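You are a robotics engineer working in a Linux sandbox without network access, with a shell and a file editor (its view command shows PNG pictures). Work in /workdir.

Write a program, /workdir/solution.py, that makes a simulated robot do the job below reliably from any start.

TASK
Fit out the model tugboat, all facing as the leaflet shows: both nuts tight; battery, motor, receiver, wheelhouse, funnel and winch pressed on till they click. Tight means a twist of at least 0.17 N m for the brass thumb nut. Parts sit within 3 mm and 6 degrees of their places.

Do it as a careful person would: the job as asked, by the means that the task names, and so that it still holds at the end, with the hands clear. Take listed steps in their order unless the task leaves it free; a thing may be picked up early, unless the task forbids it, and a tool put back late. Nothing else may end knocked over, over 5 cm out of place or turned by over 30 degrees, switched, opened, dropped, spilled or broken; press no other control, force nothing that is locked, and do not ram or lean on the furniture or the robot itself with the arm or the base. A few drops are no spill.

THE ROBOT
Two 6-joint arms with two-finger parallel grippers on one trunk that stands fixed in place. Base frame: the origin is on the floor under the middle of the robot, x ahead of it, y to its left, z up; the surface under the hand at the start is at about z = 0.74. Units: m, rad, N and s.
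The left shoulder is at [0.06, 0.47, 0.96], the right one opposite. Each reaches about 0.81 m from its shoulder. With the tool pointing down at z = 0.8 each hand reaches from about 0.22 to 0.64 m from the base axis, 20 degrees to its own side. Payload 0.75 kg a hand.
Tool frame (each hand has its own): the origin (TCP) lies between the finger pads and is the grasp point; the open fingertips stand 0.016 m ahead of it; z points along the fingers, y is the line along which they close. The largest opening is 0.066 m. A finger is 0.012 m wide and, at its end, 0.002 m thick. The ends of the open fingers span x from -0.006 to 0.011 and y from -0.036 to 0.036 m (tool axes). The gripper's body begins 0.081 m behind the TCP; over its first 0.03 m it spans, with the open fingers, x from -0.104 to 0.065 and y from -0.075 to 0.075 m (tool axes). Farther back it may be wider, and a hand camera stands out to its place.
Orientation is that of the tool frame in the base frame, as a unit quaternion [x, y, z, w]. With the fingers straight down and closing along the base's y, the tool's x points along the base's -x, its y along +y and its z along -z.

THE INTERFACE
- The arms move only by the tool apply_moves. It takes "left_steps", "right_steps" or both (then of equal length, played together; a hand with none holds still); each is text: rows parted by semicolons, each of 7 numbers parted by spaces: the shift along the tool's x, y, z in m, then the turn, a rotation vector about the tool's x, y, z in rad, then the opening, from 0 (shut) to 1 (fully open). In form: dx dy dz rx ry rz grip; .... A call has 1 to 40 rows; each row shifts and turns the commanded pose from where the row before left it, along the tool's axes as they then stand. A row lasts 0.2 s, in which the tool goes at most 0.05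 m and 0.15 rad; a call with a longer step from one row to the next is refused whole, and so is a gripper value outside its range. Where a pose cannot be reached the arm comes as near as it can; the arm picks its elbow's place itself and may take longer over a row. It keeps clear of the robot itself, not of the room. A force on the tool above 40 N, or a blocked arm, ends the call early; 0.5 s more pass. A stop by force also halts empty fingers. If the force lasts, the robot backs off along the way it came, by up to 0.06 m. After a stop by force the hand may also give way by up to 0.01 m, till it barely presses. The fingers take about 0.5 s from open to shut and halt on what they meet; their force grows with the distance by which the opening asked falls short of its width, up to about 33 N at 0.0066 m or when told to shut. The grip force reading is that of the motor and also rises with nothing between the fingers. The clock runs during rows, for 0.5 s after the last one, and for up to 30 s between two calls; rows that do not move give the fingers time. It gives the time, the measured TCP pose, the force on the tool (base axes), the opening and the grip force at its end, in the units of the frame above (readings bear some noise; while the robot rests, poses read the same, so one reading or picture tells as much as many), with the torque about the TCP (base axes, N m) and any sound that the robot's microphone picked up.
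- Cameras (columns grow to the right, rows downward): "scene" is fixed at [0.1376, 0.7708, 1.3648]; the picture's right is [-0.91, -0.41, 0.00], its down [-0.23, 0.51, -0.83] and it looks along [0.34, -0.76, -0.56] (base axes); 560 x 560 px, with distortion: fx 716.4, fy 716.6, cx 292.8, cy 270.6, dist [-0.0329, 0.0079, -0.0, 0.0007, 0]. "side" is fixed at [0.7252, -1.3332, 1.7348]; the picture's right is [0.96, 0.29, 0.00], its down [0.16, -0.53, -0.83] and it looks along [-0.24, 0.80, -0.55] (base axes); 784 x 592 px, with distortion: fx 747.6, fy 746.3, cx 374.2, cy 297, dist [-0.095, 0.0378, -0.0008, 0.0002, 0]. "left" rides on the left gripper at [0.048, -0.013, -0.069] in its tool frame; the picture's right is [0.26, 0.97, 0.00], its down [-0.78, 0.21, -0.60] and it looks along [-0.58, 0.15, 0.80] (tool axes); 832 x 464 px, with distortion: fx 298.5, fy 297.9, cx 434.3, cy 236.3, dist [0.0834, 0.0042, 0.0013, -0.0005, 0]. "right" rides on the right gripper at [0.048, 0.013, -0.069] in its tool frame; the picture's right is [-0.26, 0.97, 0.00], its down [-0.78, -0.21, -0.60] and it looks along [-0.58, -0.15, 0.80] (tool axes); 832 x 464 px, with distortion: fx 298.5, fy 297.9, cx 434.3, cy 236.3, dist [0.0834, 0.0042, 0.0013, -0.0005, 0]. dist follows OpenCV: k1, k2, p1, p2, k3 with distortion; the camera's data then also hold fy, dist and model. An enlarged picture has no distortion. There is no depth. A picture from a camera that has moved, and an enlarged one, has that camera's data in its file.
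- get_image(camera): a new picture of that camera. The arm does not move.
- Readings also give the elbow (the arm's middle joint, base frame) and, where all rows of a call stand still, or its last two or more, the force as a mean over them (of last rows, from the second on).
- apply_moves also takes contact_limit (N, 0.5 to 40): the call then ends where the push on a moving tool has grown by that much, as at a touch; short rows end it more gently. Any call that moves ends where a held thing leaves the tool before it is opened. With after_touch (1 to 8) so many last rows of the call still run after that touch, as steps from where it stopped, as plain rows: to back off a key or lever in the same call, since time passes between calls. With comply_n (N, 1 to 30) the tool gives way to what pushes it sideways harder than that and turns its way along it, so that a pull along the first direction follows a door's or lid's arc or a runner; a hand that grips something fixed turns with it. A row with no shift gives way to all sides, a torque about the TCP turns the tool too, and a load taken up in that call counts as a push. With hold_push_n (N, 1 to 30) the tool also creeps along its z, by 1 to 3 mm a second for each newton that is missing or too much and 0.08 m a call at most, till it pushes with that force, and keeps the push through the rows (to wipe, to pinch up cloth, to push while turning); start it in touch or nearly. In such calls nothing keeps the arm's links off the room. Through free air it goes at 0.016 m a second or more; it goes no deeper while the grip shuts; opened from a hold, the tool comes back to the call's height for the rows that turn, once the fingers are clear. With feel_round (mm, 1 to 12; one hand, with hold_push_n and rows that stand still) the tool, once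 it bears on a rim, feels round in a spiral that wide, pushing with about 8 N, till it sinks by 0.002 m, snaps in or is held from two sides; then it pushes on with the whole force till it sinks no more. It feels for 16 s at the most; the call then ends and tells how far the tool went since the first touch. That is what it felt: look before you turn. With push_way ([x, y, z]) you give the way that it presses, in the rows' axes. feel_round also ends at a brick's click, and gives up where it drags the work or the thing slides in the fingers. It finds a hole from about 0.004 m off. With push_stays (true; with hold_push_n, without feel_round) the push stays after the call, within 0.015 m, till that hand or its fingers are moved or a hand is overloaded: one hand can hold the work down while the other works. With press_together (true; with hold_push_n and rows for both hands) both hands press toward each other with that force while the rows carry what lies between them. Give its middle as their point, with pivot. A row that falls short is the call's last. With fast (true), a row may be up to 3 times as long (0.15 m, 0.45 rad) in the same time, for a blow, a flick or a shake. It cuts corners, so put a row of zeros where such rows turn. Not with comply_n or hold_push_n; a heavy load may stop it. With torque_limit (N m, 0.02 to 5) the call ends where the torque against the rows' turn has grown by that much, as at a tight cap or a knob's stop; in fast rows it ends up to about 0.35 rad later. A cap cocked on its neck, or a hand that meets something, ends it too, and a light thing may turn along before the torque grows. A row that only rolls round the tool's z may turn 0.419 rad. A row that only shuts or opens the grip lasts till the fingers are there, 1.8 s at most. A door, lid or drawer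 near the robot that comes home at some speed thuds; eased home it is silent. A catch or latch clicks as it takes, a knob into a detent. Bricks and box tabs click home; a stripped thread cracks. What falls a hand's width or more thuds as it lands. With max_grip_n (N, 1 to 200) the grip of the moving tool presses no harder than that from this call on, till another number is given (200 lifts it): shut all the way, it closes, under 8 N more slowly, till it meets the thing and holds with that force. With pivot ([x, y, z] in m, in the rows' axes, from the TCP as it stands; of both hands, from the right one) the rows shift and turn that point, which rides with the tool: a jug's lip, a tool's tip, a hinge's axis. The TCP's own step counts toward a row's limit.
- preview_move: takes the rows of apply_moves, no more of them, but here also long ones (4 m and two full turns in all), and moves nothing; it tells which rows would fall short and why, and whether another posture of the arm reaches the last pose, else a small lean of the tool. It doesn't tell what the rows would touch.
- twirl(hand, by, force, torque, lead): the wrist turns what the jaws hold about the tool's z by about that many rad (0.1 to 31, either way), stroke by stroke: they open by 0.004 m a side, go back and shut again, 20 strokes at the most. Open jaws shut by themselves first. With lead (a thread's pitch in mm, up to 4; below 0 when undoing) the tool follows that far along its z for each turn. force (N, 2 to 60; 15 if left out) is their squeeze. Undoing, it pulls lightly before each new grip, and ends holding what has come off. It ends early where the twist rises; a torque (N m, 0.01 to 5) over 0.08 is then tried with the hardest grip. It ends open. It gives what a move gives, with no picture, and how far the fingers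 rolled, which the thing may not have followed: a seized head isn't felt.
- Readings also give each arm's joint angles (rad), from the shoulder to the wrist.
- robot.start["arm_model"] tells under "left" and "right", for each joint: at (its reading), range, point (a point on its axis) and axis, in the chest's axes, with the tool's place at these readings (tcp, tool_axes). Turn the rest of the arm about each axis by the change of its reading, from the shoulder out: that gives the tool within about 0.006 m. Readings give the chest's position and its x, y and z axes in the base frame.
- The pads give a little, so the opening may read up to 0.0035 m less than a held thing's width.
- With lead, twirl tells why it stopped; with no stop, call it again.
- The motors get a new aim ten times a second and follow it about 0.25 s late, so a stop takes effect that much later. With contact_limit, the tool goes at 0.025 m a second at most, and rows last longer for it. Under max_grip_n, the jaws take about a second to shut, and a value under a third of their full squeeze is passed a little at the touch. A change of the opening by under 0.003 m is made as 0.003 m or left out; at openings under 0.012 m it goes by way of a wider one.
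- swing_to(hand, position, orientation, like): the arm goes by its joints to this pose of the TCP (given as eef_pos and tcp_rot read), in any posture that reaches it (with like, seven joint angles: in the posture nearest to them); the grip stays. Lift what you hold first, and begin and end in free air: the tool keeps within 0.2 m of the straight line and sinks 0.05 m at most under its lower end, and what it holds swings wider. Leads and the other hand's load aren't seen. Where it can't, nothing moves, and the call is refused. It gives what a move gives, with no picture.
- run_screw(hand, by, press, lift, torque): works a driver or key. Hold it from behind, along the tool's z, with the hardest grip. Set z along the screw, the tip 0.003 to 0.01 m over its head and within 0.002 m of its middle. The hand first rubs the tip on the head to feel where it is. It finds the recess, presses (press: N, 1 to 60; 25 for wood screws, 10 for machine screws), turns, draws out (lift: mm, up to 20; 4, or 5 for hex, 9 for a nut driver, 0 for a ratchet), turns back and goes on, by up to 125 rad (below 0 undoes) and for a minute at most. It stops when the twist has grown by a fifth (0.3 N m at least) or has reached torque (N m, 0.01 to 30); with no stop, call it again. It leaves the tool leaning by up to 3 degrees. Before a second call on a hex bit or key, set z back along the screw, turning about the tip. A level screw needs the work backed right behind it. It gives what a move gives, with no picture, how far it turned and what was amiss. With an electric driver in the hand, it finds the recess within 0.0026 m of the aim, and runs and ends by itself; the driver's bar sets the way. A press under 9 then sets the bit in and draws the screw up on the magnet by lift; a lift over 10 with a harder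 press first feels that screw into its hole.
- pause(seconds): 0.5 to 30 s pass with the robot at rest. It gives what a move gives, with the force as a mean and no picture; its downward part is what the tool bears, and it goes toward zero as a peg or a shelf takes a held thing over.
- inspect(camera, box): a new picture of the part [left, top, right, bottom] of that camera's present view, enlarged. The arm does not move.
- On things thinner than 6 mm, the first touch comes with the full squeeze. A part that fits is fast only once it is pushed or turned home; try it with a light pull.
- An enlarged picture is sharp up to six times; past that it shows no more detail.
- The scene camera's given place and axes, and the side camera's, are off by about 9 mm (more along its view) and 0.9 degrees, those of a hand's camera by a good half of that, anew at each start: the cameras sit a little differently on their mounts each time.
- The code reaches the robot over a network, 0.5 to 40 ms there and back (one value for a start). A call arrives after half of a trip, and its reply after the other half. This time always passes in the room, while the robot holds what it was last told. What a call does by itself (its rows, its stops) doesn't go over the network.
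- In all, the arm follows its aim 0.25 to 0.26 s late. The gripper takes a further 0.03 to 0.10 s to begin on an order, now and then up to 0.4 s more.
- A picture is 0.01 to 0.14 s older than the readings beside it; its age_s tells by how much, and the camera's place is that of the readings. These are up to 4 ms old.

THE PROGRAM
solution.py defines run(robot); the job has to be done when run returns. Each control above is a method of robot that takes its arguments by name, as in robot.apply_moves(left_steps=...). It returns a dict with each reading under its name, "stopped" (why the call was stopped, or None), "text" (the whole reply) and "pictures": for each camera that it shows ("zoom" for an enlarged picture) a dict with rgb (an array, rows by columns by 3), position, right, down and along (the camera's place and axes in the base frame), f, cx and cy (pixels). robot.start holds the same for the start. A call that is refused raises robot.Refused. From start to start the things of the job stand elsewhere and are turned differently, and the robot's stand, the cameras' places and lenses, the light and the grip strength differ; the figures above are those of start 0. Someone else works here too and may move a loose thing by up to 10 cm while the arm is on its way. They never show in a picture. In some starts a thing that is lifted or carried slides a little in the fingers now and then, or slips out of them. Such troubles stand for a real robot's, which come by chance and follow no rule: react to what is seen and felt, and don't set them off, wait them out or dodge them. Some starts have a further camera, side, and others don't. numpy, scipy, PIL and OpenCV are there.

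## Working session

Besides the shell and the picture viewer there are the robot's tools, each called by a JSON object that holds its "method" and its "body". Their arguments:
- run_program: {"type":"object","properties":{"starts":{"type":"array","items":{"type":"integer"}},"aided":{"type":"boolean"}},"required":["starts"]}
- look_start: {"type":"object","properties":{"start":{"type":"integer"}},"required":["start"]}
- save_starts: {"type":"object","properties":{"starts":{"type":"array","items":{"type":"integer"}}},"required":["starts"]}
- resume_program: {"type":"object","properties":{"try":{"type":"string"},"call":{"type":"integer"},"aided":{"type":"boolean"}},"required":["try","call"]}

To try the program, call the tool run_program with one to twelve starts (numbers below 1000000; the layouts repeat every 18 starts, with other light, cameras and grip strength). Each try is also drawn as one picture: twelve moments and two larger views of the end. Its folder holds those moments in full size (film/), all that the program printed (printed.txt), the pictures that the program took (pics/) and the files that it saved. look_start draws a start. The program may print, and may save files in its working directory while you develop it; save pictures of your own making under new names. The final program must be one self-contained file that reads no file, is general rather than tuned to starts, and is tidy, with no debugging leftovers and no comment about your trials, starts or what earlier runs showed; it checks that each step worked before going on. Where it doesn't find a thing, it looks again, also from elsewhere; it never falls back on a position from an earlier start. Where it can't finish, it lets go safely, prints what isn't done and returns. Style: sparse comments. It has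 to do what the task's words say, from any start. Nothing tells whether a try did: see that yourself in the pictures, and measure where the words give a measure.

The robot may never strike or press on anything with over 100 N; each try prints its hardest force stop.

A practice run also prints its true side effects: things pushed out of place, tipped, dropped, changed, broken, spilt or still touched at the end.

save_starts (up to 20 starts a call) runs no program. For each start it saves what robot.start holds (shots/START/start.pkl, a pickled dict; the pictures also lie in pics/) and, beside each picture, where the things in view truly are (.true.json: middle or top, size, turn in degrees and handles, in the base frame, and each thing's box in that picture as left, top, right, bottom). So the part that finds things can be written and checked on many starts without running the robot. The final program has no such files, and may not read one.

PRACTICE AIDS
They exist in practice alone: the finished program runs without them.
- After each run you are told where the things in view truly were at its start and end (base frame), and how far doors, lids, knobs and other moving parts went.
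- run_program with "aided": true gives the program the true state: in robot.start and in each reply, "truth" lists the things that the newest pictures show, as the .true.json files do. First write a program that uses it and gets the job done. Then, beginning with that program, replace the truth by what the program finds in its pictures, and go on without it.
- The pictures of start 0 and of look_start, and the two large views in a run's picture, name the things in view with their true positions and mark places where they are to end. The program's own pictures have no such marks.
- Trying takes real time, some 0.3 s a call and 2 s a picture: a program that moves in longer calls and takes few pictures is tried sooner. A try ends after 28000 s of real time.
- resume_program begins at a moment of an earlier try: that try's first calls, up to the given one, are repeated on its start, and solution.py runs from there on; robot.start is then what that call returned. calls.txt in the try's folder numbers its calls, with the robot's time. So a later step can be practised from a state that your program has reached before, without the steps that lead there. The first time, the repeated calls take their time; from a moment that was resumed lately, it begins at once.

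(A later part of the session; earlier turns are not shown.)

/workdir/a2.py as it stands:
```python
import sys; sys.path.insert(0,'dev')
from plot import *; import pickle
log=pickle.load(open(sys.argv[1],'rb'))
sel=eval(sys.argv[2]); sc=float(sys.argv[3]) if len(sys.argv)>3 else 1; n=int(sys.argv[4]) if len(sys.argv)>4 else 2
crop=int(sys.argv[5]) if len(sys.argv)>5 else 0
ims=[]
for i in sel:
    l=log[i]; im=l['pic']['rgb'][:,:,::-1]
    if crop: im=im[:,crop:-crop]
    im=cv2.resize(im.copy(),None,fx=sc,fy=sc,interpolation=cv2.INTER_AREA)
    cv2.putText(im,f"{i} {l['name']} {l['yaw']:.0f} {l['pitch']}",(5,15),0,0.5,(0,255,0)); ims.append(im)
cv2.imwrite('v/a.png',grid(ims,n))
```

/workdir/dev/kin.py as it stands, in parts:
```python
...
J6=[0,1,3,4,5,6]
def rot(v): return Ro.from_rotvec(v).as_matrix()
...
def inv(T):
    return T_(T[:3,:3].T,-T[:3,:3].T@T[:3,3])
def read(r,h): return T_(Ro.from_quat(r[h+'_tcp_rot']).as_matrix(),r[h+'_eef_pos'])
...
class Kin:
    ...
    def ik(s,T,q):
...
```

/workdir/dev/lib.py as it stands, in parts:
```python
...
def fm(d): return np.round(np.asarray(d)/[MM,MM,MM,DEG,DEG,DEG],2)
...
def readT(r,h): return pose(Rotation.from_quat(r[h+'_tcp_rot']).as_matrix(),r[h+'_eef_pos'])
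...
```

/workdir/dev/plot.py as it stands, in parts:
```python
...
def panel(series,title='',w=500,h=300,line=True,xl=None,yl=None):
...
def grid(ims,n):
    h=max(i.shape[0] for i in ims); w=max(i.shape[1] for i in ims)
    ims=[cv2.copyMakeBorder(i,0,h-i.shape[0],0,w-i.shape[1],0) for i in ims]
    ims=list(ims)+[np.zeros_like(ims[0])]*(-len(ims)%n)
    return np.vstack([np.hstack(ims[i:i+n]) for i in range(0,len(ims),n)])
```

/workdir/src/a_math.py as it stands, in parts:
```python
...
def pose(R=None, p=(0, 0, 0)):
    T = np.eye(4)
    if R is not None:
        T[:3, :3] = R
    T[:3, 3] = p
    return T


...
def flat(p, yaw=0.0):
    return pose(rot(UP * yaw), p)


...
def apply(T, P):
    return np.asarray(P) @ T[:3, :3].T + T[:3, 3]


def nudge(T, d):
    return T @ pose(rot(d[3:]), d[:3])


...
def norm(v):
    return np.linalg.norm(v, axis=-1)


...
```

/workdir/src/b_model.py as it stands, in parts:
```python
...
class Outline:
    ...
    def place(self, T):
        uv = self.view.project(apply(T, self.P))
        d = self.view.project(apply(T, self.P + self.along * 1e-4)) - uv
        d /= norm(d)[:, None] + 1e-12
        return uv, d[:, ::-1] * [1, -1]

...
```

View /workdir/start0/pics/000_scene.png

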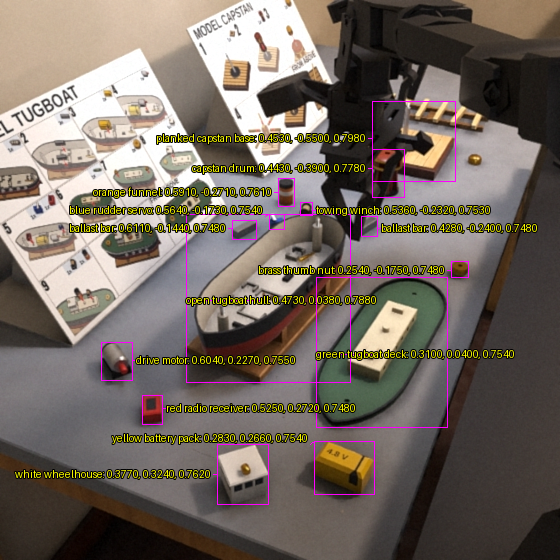

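```bash
cd /workdir && cat > dev/kfit.py <<'E'
from lib import *
from kin import Kin,J6
from scipy.optimize import least_squares
log=pickle.load(open('runs/005_start8/log.pkl','rb')); p,Ts,X=pickle.load(open('v/hull3.pkl','rb'))
st=pickle.load(open('shots/8/start.pkl','rb')); K=Kin(st,'left')
print(np.round(K.pt,3)); print(np.round(K.ax,3)); print(K.q0,K.rng)
print(fm(gap(np.eye(4),inv(X))))
def chain(q):
    T=np.eye(4); A=[];P=[]
    for i in range(6):
        A.append(T[:3,:3]@K.ax[i]); P.append(apply(T,K.pt[i])); R=rot(K.ax[i]*(q[i]-K.q0[i])); T=T@pose(R,K.pt[i]-R@K.pt[i])
    return T@K.T0,np.array(A),np.array(P)
def torque(q):
    T,A,P=chain(q)
    ms=[(1,0.8,(P[1]+P[2])/2+(P[2]-P[1])*.2),(2,0.7,(P[2]+P[4])/2),(4,0.3,apply(T,[0,0,-.15])),(5,0.55,apply(T,[-.005,0,-.10]))]
    return np.array([sum(A[j]@np.cross(c-P[j],[0,0,-9.81*m]) for k,m,c in ms if k>=j) for j in range(6)])
D=[]
for i,T in Ts.items():
    r=log[i]['r']; q=K.ik(readT(r,'left'),np.array(r['left_joint angles'])[J6]); qc=K.ik(log[i]['C'],q)
    D.append((i,q,torque(q),T,qc))
H0=flat((0.476,0.198,0.74),-97*DEG)
def true_tool(T,H,s,X): 
    T=T.copy(); T[:3,3]*=s
    return H@inv(T)@X
for i,q,t,T,qc in D:
    qt=K.ik(true_tool(T,H0,1,X),q)
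    print(i,np.round(q,2),np.round(t,2),np.round((qt-q)*1000),np.round((q-qc)*1000))
def res(x,mode):
    H=nudge(H0,np.r_[x[:3],0,0,x[3]]); s=1+x[4]; Xx=nudge(X,x[5:11]); o=x[11:17]; f=x[17:23]; b=x[23:29]
    out=[]
    for i,q,t,T,qc in D:
        F=chain(q+o+f*t+b*np.tanh(t/0.02))[0]
        out.append(gap(F,true_tool(T,H,s,Xx))/[1e-3,1e-3,1e-3,.004,.004,.004])
    pri=x/np.r_[.005,.002,.005,.006,.03,[.002]*3,[.005]*3,[.04]*6,[.1*mode[0]+1e-7]*6,[.03*mode[1]+1e-7]*6]
    return np.r_[np.ravel(out),pri]
for mode in((0,0),(1,0),(0,1),(1,1)):
    r=least_squares(res,np.zeros(29),args=(mode,),x_scale=1e-3); x=r.x
    print(mode,'cost',r.cost,'H',np.round(x[:4]*1000,1),'scale',x[4],'X',fm(x[5:11]),'\n off',np.round(x[11:17]*1000),'flex',np.round(x[17:23]*1000,1),'play',np.round(x[23:]*1000))
    print(np.round(r.fun[:-29].reshape(-1,6).std(0),2))
print(np.round(r.fun[:-29].reshape(-1,6),1))
E
python3 dev/kfit.py
```

```text
[[0.06  0.47  0.912]
 [0.06  0.47  0.96 ]
 [0.133 0.38  1.243]
 [0.259 0.225 1.244]
 [0.322 0.147 1.244]
 [0.321 0.148 1.14 ]]
[[ 0.     0.    -1.   ]
 [ 0.776  0.63   0.   ]
 [ 0.776  0.63   0.   ]
 [-0.63   0.776 -0.004]
 [ 0.776  0.63  -0.002]
 [ 0.012 -0.011  1.   ]]
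[0.88907 0.19164 1.37514 0.00227 1.59157 0.88488] [[-3.05433  3.05433]
 [-1.81514  1.22173]
 [ 0.03491  3.10669]
 [-3.05433  3.05433]
 [-1.8326   2.19911]
 [-3.05433  3.05433]]
[ 53.52 -11.78 -71.68 -32.24 -24.22  71.8 ]
0 [0.32 0.91 0.79 0.2  2.04 0.36] [ 0.    8.8   3.14 -0.11 -0.36 -0.  ] [-26.  17. -16.  44.  31.  25.] [-2.  6. 14. -8. -5.  3.]
2 [0.44 1.03 0.55 0.28 2.12 0.52] [ 0.    9.15  3.19 -0.16 -0.33 -0.  ] [-29.   8.  -1.  39.  24.  19.] [  3.  -4.  36.  -8. -15.  -4.]
4 [0.87 0.7  1.18 0.01 1.31 0.86] [ 0.    8.3   3.36  0.01 -0.01 -0.  ] [-40.  -0.  15.  39.  17.  13.] [-2. 36.  2.  6.  4. -8.]
6 [0.76 0.54 1.45 0.   1.19 0.76] [ 0.    7.48  3.22  0.02 -0.01 -0.  ] [-40.   9.  -2.  43.  24.  13.] [-3. 34.  1.  1.  0.  1.]
8 [ 0.61  0.41  1.66 -0.    1.1   0.62] [ 0.    6.7   3.1   0.01 -0.   -0.  ] [-37.  17. -14.  45.  28.  15.] [ 0. 31. -3. -1.  4.  7.]
10 [ 0.46  0.32  1.79 -0.    1.06  0.47] [ 0.    6.17  3.02  0.01  0.   -0.  ] [-32.  22. -20.  48.  29.  19.] [ 1. 29. -3. -3.  4.  6.]
12 [ 0.23  0.36  1.72 -0.01  1.09 -1.34] [ 0.    6.4   3.08 -0.02 -0.01  0.  ] [-19.  22. -22.  49.  31.  33.] [ 3.  8.  9. -4.  4.  5.]
14 [ 0.39  0.39  1.67 -0.    1.1  -1.18] [ 0.    6.62  3.12 -0.02 -0.    0.  ] [-25.  22. -22.  48.  32.  26.] [ 1.  5. 15. -4. -1.  0.]
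16 [ 0.56  0.47  1.54 -0.    1.15 -1.02] [ 0.    7.1   3.21 -0.02  0.    0.  ] [-31.  19. -17.  46.  31.  22.] [ 3. -2. 25. -1. -9. -2.]
18 [ 0.69  0.58  1.35 -0.    1.23 -0.89] [ 0.    7.74  3.31 -0.02  0.    0.  ] [-34.  10.  -3.  44.  24.  17.] [ 3.  2. 21.  0. -5. -0.]
20 [ 0.86  1.04  0.49 -0.3   1.95 -0.79] [ 0.    9.29  3.32  0.17 -0.2   0.  ] [-35. -17.  50.  41.  -4.  26.] [ 3.  9. 13.  4. -3. -3.]
22 [ 0.76  0.79  1.01 -0.31  1.69 -0.8 ] [ 0.    8.5   3.23  0.18 -0.21  0.  ] [-33.  10.  -2.  39.  22.  24.] [-1. 36.  3.  4.  0.  4.]
24 [ 0.63  0.62  1.31 -0.34  1.52 -0.87] [ 0.    7.73  3.13  0.2  -0.2   0.  ] [-31.  16. -13.  42.  26.  26.] [-1. 34.  0.  5.  3.  1.]
26 [ 0.5   0.52  1.48 -0.38  1.41 -0.96] [ 0.    7.21  3.06  0.21 -0.17  0.  ] [-25.  19. -18.  44.  29.  28.] [-3. 34. -2.  5.  3.  1.]
28 [0.38 0.52 1.42 0.17 1.17 1.88] [ 0.    7.48  3.31 -0.08  0.01 -0.  ] [-27.  11.  -4.  46.  24.  24.] [ 3.  9.  9. -6. 10. -6.]
30 [0.52 0.6  1.29 0.16 1.19 2.03] [ 0.    7.9   3.38 -0.08  0.03 -0.  ] [-31.   6.   3.  44.  22.  20.] [ 4.  7. 17. -1. -2. -2.]
32 [0.66 0.73 1.05 0.14 1.27 2.18] [ 0.    8.57  3.5  -0.07  0.04 -0.  ] [-34.  -3.  20.  43.  16.  15.] [ 4.  4. 20. -1. -7. -2.]
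(0, 0) cost 7.017135874215704 H [ 2.6 -1.6 -3.1  4.3] scale 0.03393069880541958 X [-0.96 -0.11 -0.05 -0.05  0.03  0.03] 
 off [-26.   3.  -6.  44.  33.  30.] flex [ 0.  0.  0. -0. -0.  0.] play [-0.  0. -0. -0. -0.  0.]
[0.2  0.18 0.24 0.35 0.4  0.19]
(1, 0) cost 6.391203468698329 H [ 2.6 -1.6 -2.5  4.2] scale 0.033850041082669036 X [-0.91 -0.08  0.37 -0.06  0.07  0.03] 
 off [-26.   2.  -3.  45.  34.  30.] flex [ 0.   0.2 -1.1 -9.8 -1.7  0.4] play [-0.  0. -0. -0. -0.  0.]
[0.19 0.19 0.24 0.33 0.35 0.17]
(0, 1) cost 6.208287197187993 H [ 2.7 -1.5 -2.7  4.1] scale 0.033743653470024726 X [-0.96 -0.09  0.46 -0.06  0.05  0.03] 
 off [-26.   3.  -4.  44.  33.  30.] flex [ 0.  0.  0. -0.  0.  0.] play [ 0.  2. -2. -1. -1.  1.]
[0.19 0.15 0.23 0.32 0.36 0.18]
(1, 1) cost 6.1337052242795 H [ 2.6 -1.5 -2.4  4.1] scale 0.033528289617464124 X [-0.9  -0.11  0.36 -0.05  0.06  0.03] 
 off [-26.   2.  -5.  44.  34.  30.] flex [-0.   0.1  0.3 -3.7  3.5 -0. ] play [-0.  1. -3. -1. -1. -0.]
[0.19 0.15 0.23 0.3  0.36 0.17]
[[ 0.2  0.1 -0.3 -0.1  0.3  0.3]
 [ 0.   0.  -0.3  0.1 -0.4 -0.2]
 [ 0.   0.2  0.5 -0.5 -0.5 -0.2]
 [-0.   0.3  0.2 -0.1  0.1 -0.1]
 [ 0.1  0.   0.1  0.2  0.4 -0. ]
 [ 0.2 -0.1  0.1  0.7  0.5 -0. ]
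 [-0.3  0.1 -0.2 -0.  -0.5 -0.1]
 [-0.3  0.1 -0.3  0.2 -0.3 -0. ]
 [-0.1 -0.   0.   0.3  0.2 -0.2]
 [ 0.4 -0.2  0.1 -0.5  0.3  0.2]
 [-0.1  0.  -0.1 -0.4  0.2  0.1]
 [-0.2 -0.2  0.2 -0.   0.4 -0. ]
 [ 0.2  0.2  0.3 -0.1 -0.2 -0.2]
 [-0.1 -0.1 -0.1 -0.2 -0.4  0.2]
 [ 0.3 -0.3 -0.3  0.1  0.3 -0.1]
 [ 0.2 -0.1 -0.2  0.2 -0.2  0.1]
 [-0.1 -0.1 -0.1  0.3 -0.6  0.2]]
```

```bash
cd /workdir && cat a1.py; python3 - <<'E'
import pickle
l=pickle.load(open('runs/004_start0/log.pkl','rb')); print(type(l),len(l)); print(l[0] if isinstance(l,list) else l.keys())
E
head -30 runs/004_start0/calls.txt | cut -c1-200; python3 a1.py
```

```text
import sys; sys.path.insert(0,'dev')
from kin import *; from plot import *
import pickle
am,log=pickle.load(open('runs/004_start0/log.pkl','rb'))
K=Kin({'arm_model':am},'left')
qc=np.array([l[1] for l in log]); qr=np.array([np.array(l[2]['left_joint angles'])[J6] for l in log])
tau=np.array([K.fk(q,True)[1].T@np.r_[l[2]['left_force'],l[2]['left_torque']] for q,l in zip(qr,log)])
P=[]
for i in range(6):
    P.append(panel([((qr[:,i]-qc[:,i])*1e3,tau[:,i])],'tau vs err joint %d'%i,line=False))
e=np.array([(read(l[2],'left')[:3,3]-K.fk(l[1])[:3,3])*1e3 for l in log])
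u=np.array([0.41,-0.37,0]);u/=np.linalg.norm(u); t=np.cross([0,0,1],u)
n=np.arange(len(log))
P.append(panel([(n,e@u)],'radial'));P.append(panel([(n,e@t)],'tang'));P.append(panel([(n,e[:,2])],'z'))
for i in (0,1,2): P.append(panel([(n,tau[:,i])],'tau %d'%i))
cv2.imwrite('v/a.png',grid(P,3))
<class 'tuple'> 2
1 1.4 s swing_to
2 2.1 s apply_moves
3 2.8 s apply_moves
4 3.6 s apply_moves
5 4.3 s apply_moves
6 5.0 s apply_moves
7 5.7 s apply_moves
8 6.4 s apply_moves
9 7.2 s apply_moves
10 7.9 s apply_moves
11 8.6 s apply_moves
12 9.3 s apply_moves
13 10.0 s apply_moves
14 10.7 s apply_moves
15 11.5 s apply_moves
16 12.2 s apply_moves
17 12.9 s apply_moves
18 13.6 s apply_moves
19 14.3 s apply_moves
20 15.1 s apply_moves
21 15.8 s apply_moves
22 16.5 s apply_moves
23 17.2 s apply_moves
24 17.9 s apply_moves
25 18.8 s apply_moves
26 19.5 s apply_moves
27 20.2 s apply_moves
28 20.9 s apply_moves
29 21.6 s apply_moves
30 22.3 s apply_movesTraceback (most recent call last):
  File "<stdin>", line 2, in <module>
AttributeError: 'tuple' object has no attribute 'keys'
```

```bash
cd /workdir && cp v/a.png v/b.png && python3 - <<'E'
import sys; sys.path.insert(0,'dev')
from kin import *; from plot import *
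import pickle
am,log=pickle.load(open('runs/004_start0/log.pkl','rb'))
K=Kin({'arm_model':am},'left')
qc=np.array([l[1] for l in log]); qr=np.array([K.ik(read(l[2],'left'),l[1]) for l in log])
n=np.arange(len(log)); print(len(log),[l[0] for l in log][::10])
P=[panel([(n,(qc[:,i]-qc[0,i])*1e3),(n,(qr[:,i]-qc[0,i])*1e3)],'joint %d cmd/read'%i,w=1500,h=220) for i in range(6)]
cv2.imwrite('v/a.png',grid(P,1))
E
```

```text
297 ['init', 'j0', 'j0', 'j0', 'j0', 'j1', 'j1', 'j1', 'j1', 'j1', 'j2', 'j2', 'j2', 'j2', 'j2', 'j3', 'j3', 'j3', 'j3', 'j3', 'j4', 'j4', 'j4', 'j4', 'j4', 'j5', 'j5', 'j5', 'j5', 'rest']
```

View /workdir/v/a.png

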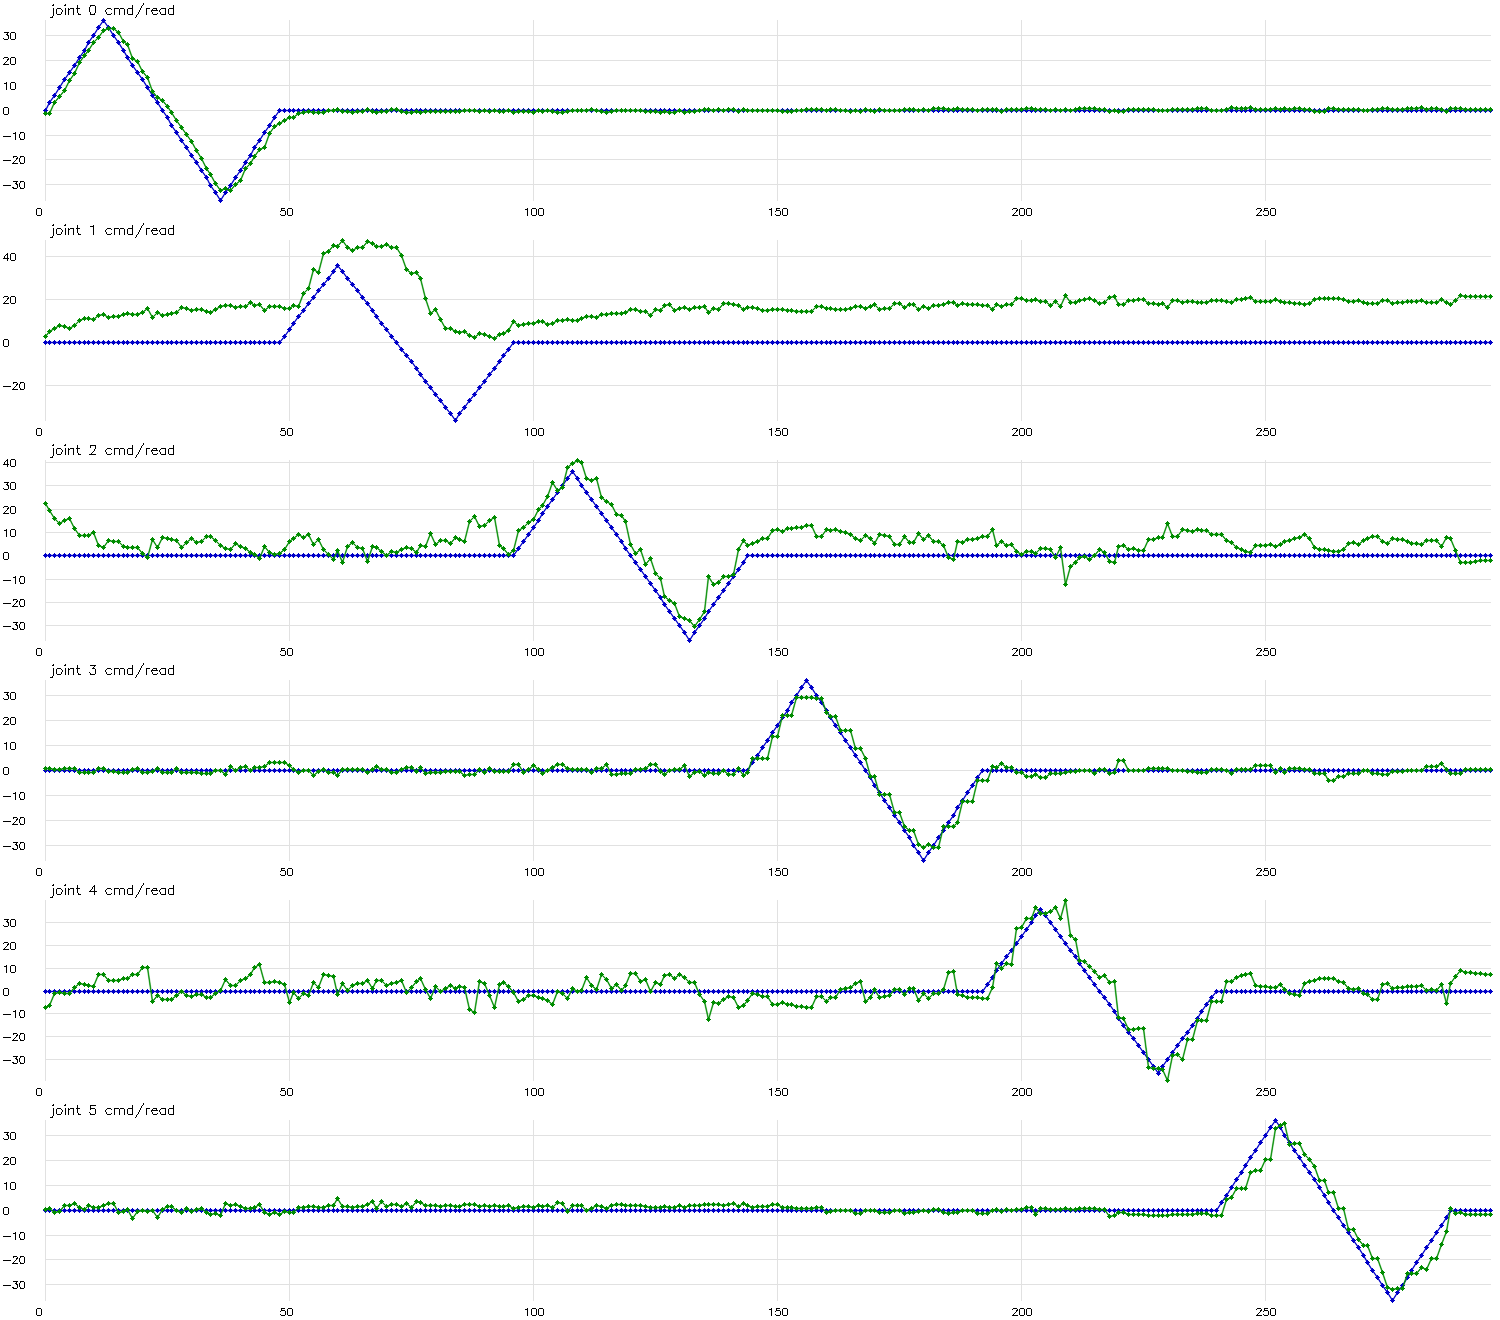

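View /workdir/v/b.png

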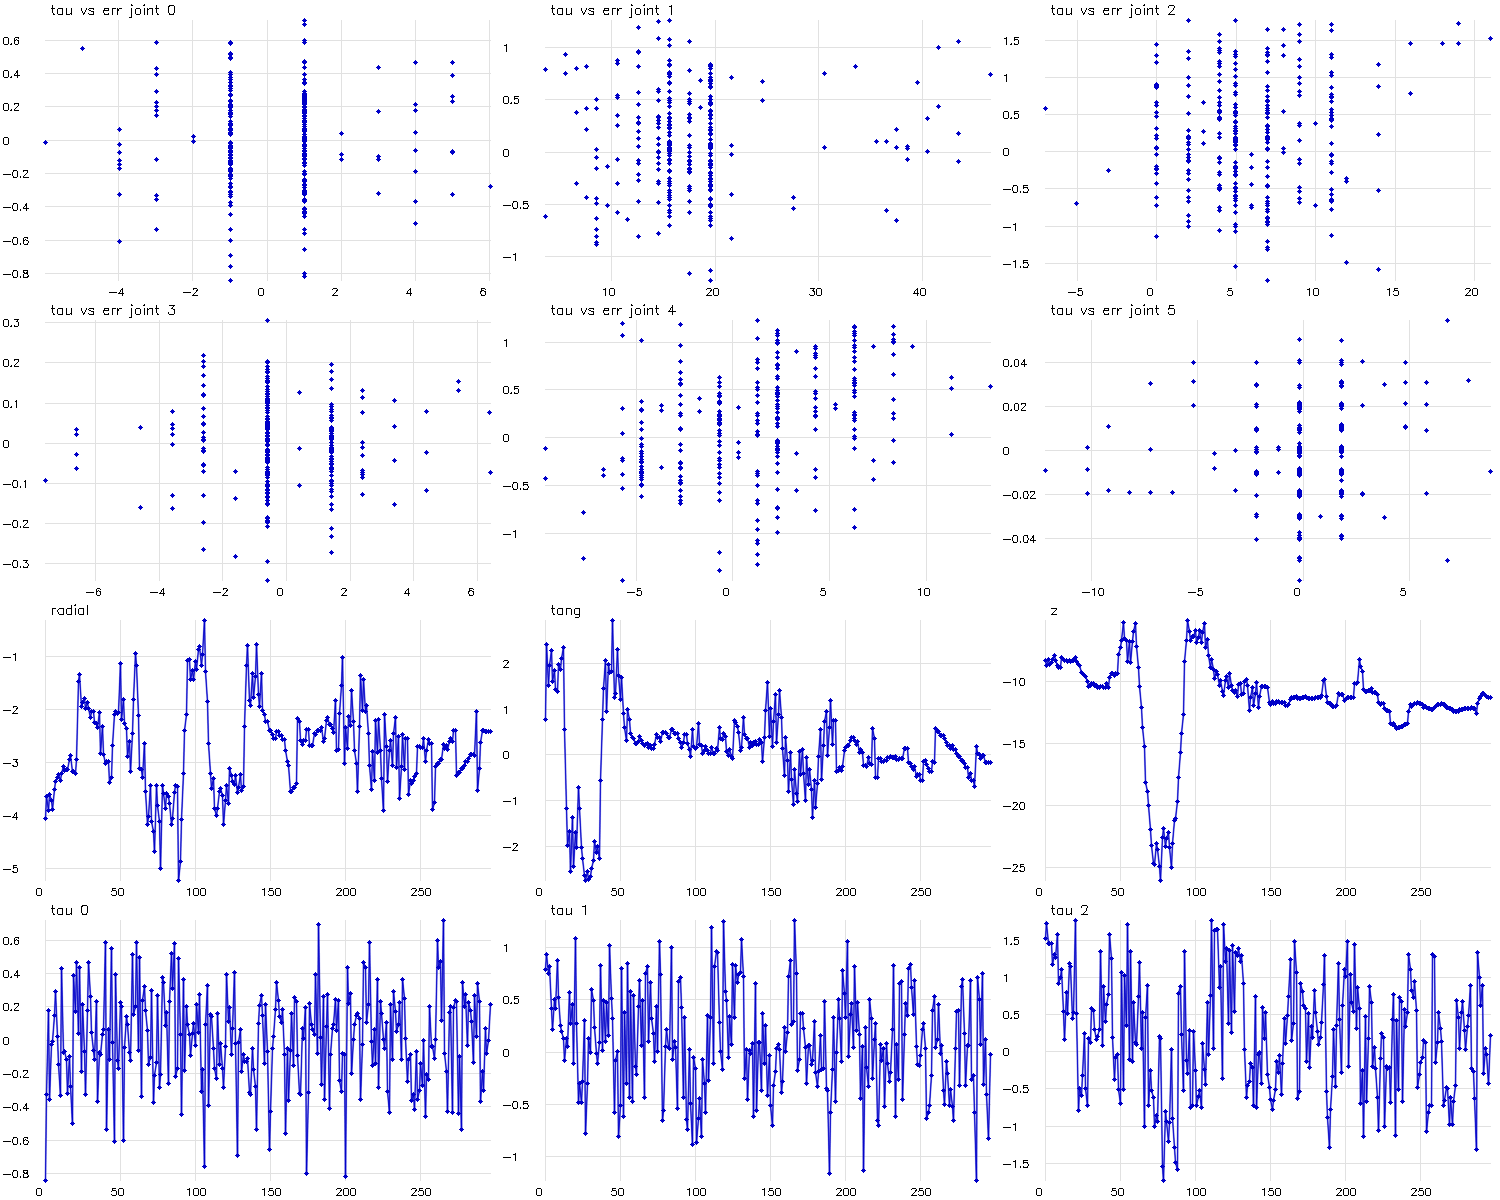

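```bash
cd /workdir && cat > src/d_chain.py <<'E'


# ---------------------------------------------------------------- arm geometry

def turns_about(axis, angle):
    i, j = (axis + 1) % 3, (axis + 2) % 3
    R = np.zeros((*np.shape(angle), 3, 3))
    R[..., axis, axis] = 1
    R[..., i, i] = R[..., j, j] = np.cos(angle)
    R[..., j, i] = np.sin(angle)
    R[..., i, j] = -np.sin(angle)
    return R


class Chain:
    """Waist, shoulder, elbow, forearm roll, wrist bend and wrist roll; all at 0, the arm lies along x."""

    AXES = (2, 1, 1, 0, 1, 0)
    TOOL = np.array([[0.0, 0, 1], [0, 1, 0], [-1, 0, 0]])

    def __init__(self, model, chest):
        moving = np.ptp(model['range'], axis=1) > 0.1
        point, axis, at, limits = (np.array(model[k])[moving] for k in ('point', 'axis', 'at', 'range'))
        self.shoulder = point[1] + chest
        self.links = np.array([0, norm(point[2] - point[1]), norm(point[4] - point[2]), 0,
                               norm(model['tcp'] - point[4]), 0])
        q = self.angles(pose(np.array(model['tool_axes']).T, np.add(model['tcp'], chest)))
        sense = np.sign((self.frames(q)[1] * axis).sum(1))
        limits = np.sort(q[:, None] + sense[:, None] * (limits - at[:, None]))
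        limits[5] -= 2 * np.pi * np.round(limits[5].mean() / (2 * np.pi))
        self.limits = limits

    def frames(self, q):
        """The tool's pose, and each joint's axis and place."""
        R, p, axes, places = np.eye(3), self.shoulder, [], []
        for k, axis in enumerate(self.AXES):
            R = R @ turns_about(axis, q[..., k])
            axes.append(R[..., axis])
            places.append(p + 0 * axes[-1])
            p = p + R[..., 0] * self.links[k]
        T = np.tile(np.eye(4), (*q.shape[:-1], 1, 1))
        T[..., :3, :3], T[..., :3, 3] = R @ self.TOOL, p
        return T, np.stack(axes, -2), np.stack(places, -2)

    def tool(self, q):
        return self.frames(q)[0]

    def slopes(self, q):
        """The tool's motion in its own axes for a turn of each joint."""
        T, axes, places = self.frames(q)
        return np.c_[np.cross(axes, T[:3, 3] - places) @ T[:3, :3], axes @ T[:3, :3]].T

    def angles(self, T):
        """Joint angles with the elbow up and the wrist bent down; a straight arm where T is too far."""
        a, b = self.links[1:3]
        w = T[..., :3, 3] - T[..., :3, 2] * self.links[4] - self.shoulder
        d = np.clip(norm(w), 0.05, a + b - 1e-9)
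        waist = np.arctan2(w[..., 1], w[..., 0])
        shoulder = np.arctan2(-w[..., 2], norm(w[..., :2])) - np.arccos((a * a + d * d - b * b) / (2 * a * d))
        elbow = np.arccos((d * d - a * a - b * b) / (2 * a * b))
        M = turns_about(1, -shoulder - elbow) @ turns_about(2, -waist) @ T[..., :3, :3] @ self.TOOL.T
        return np.stack([waist, shoulder, elbow, np.arctan2(M[..., 1, 0], -M[..., 2, 0]),
                         np.arccos(np.clip(M[..., 0, 0], -1, 1)), np.arctan2(M[..., 0, 1], M[..., 0, 2])], -1)

    def loads(self, q):
        """Rough torques of the hand's weight on the three wrist joints."""
        T, axes, places = self.frames(q)
        return axes[3:] @ np.cross(apply(T, (-0.005, 0, -0.11)) - places[4], -8 * UP)
E
cat > dev/t1.py <<'E'
from lib import *
from kin import Kin,J6
st=pickle.load(open('shots/8/start.pkl','rb')); print(st.keys()); print(st['arm_model']['left']['range'])
log=pickle.load(open('runs/006_start8/log.pkl','rb'))
for h in('left','right'):
    C=Chain(st['arm_model'][h],st['chest position']); print(C.shoulder,C.links,np.round(C.limits,2).tolist())
    for l in [l for l in log if l['hand']==h and l['name'] not in('grip','own')][::3]:
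        T=readT(l['r'],h); q=C.angles(T); print(np.round(q,3),np.array(l['r'][h+'_joint angles'])[J6],np.abs(C.tool(q)-T).max()<1e-6,np.round(C.loads(q),3))
E
python3 dev/t1.py
```

```text
dict_keys(['stopped', 'text', 'clock', 'left_eef_pos', 'left_tcp_rot', 'left_force', 'left_torque', 'left_width', 'left_grip_force', 'left_joint angles', 'left_elbow', 'right_eef_pos', 'right_tcp_rot', 'right_force', 'right_torque', 'right_width', 'right_grip_force', 'right_joint angles', 'right_elbow', 'chest position', 'chest axes', 'pictures', 'arm_model'])
[[-3.05433, 3.05433], [-1.81514, 1.22173], [0.0, 0.0], [0.03491, 3.10669], [-3.05433, 3.05433], [-1.8326, 2.19911], [-3.05433, 3.05433]]
[0.0601 0.4699 0.96  ] [0.         0.30585645 0.30008207 0.         0.19972766 0.        ] [[-3.05, 3.05], [-3.19, -0.15], [-0.16, 2.91], [-3.05, 3.05], [-1.83, 2.2], [-3.06, 3.05]]
[-0.165 -0.932  1.585 -0.093  1.525 -0.138] [0.164 0.442 1.782 0.093 1.524 0.138] True [ 0.048 -0.378  0.   ]
[-0.396 -1.253  2.053  0.006  0.782 -1.443] [ 0.396  0.122  2.248 -0.003  0.784  1.438] True [-0.03  -0.003  0.   ]
[-0.016 -0.913  1.489  0.003  1.011  1.028] [ 0.016  0.463  1.684 -0.003  1.012 -1.03 ] True [ 0.027  0.009 -0.001]
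[-0.213 -0.586  0.899 -0.002  1.274 -2.129] [0.213 0.789 1.094 0.002 1.274 2.128] True [-0.031 -0.033  0.001]
[-0.383 -1.599  2.398 -0.     0.786  0.66 ] [ 0.382 -0.223  2.594  0.002  0.787 -0.661] True [ 0.017  0.021 -0.   ]
[-0.586 -1.238  1.966  0.003  0.857 -2.502] [0.585 0.138 2.161 0.    0.857 2.499] True [-0.019 -0.042  0.   ]
[-0.58  -0.506  0.75  -0.079  1.194  0.481] [ 0.579  0.871  0.944  0.08   1.197 -0.483] True [ 0.068  0.129 -0.   ]
[-0.475 -0.317  0.433 -0.246  1.371  1.141] [ 0.475  1.059  0.625  0.246  1.372 -1.141] True [ 0.205  0.072 -0.001]
[ 0.0601 -0.4701  0.96  ] [0.         0.3059002  0.29995795 0.         0.19972469 0.        ] [[-3.05, 3.05], [-3.19, -0.15], [-0.16, 2.91], [-3.05, 3.05], [-1.83, 2.2], [-3.05, 3.06]]
[ 0.787 -0.505  0.794  0.416  1.74   0.761] [0.785 0.869 0.991 0.417 1.74  0.761] True [-0.252 -0.284 -0.001]
[ 0.959 -0.994  1.647  0.     0.946 -0.084] [ 0.958  0.38   1.843  0.002  0.946 -0.086] True [-0.003  0.019  0.   ]
[ 0.751 -0.624  1.009  0.094  1.308 -2.413] [ 0.75   0.75   1.204  0.094  1.309 -2.412] True [-0.086 -0.117  0.001]
[ 0.881 -0.489  0.731 -0.002  1.351  1.927] [0.881 0.885 0.929 0.    1.351 1.927] True [ 0.038 -0.03  -0.001]
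[ 0.79  -0.296  0.354  0.004  1.534  2.709] [0.791 1.079 0.552 0.003 1.532 2.707] True [ 0.014 -0.052 -0.001]
[ 1.003 -0.613  1.035 -0.128  1.12   1.055] [ 1.004  0.763  1.23  -0.127  1.122  1.054] True [ 0.106  0.037 -0.001]
[ 0.752 -0.44   0.644 -0.062  1.143  0.252] [ 0.752  0.935  0.84  -0.061  1.143  0.25 ] True [ 0.048  0.197 -0.   ]
```

```bash
cd /workdir && python3 a2.py runs/005_start8/log.pkl "[36,39,41,43,55,57,59,67]" 1 2
```

```text
(no output)
```

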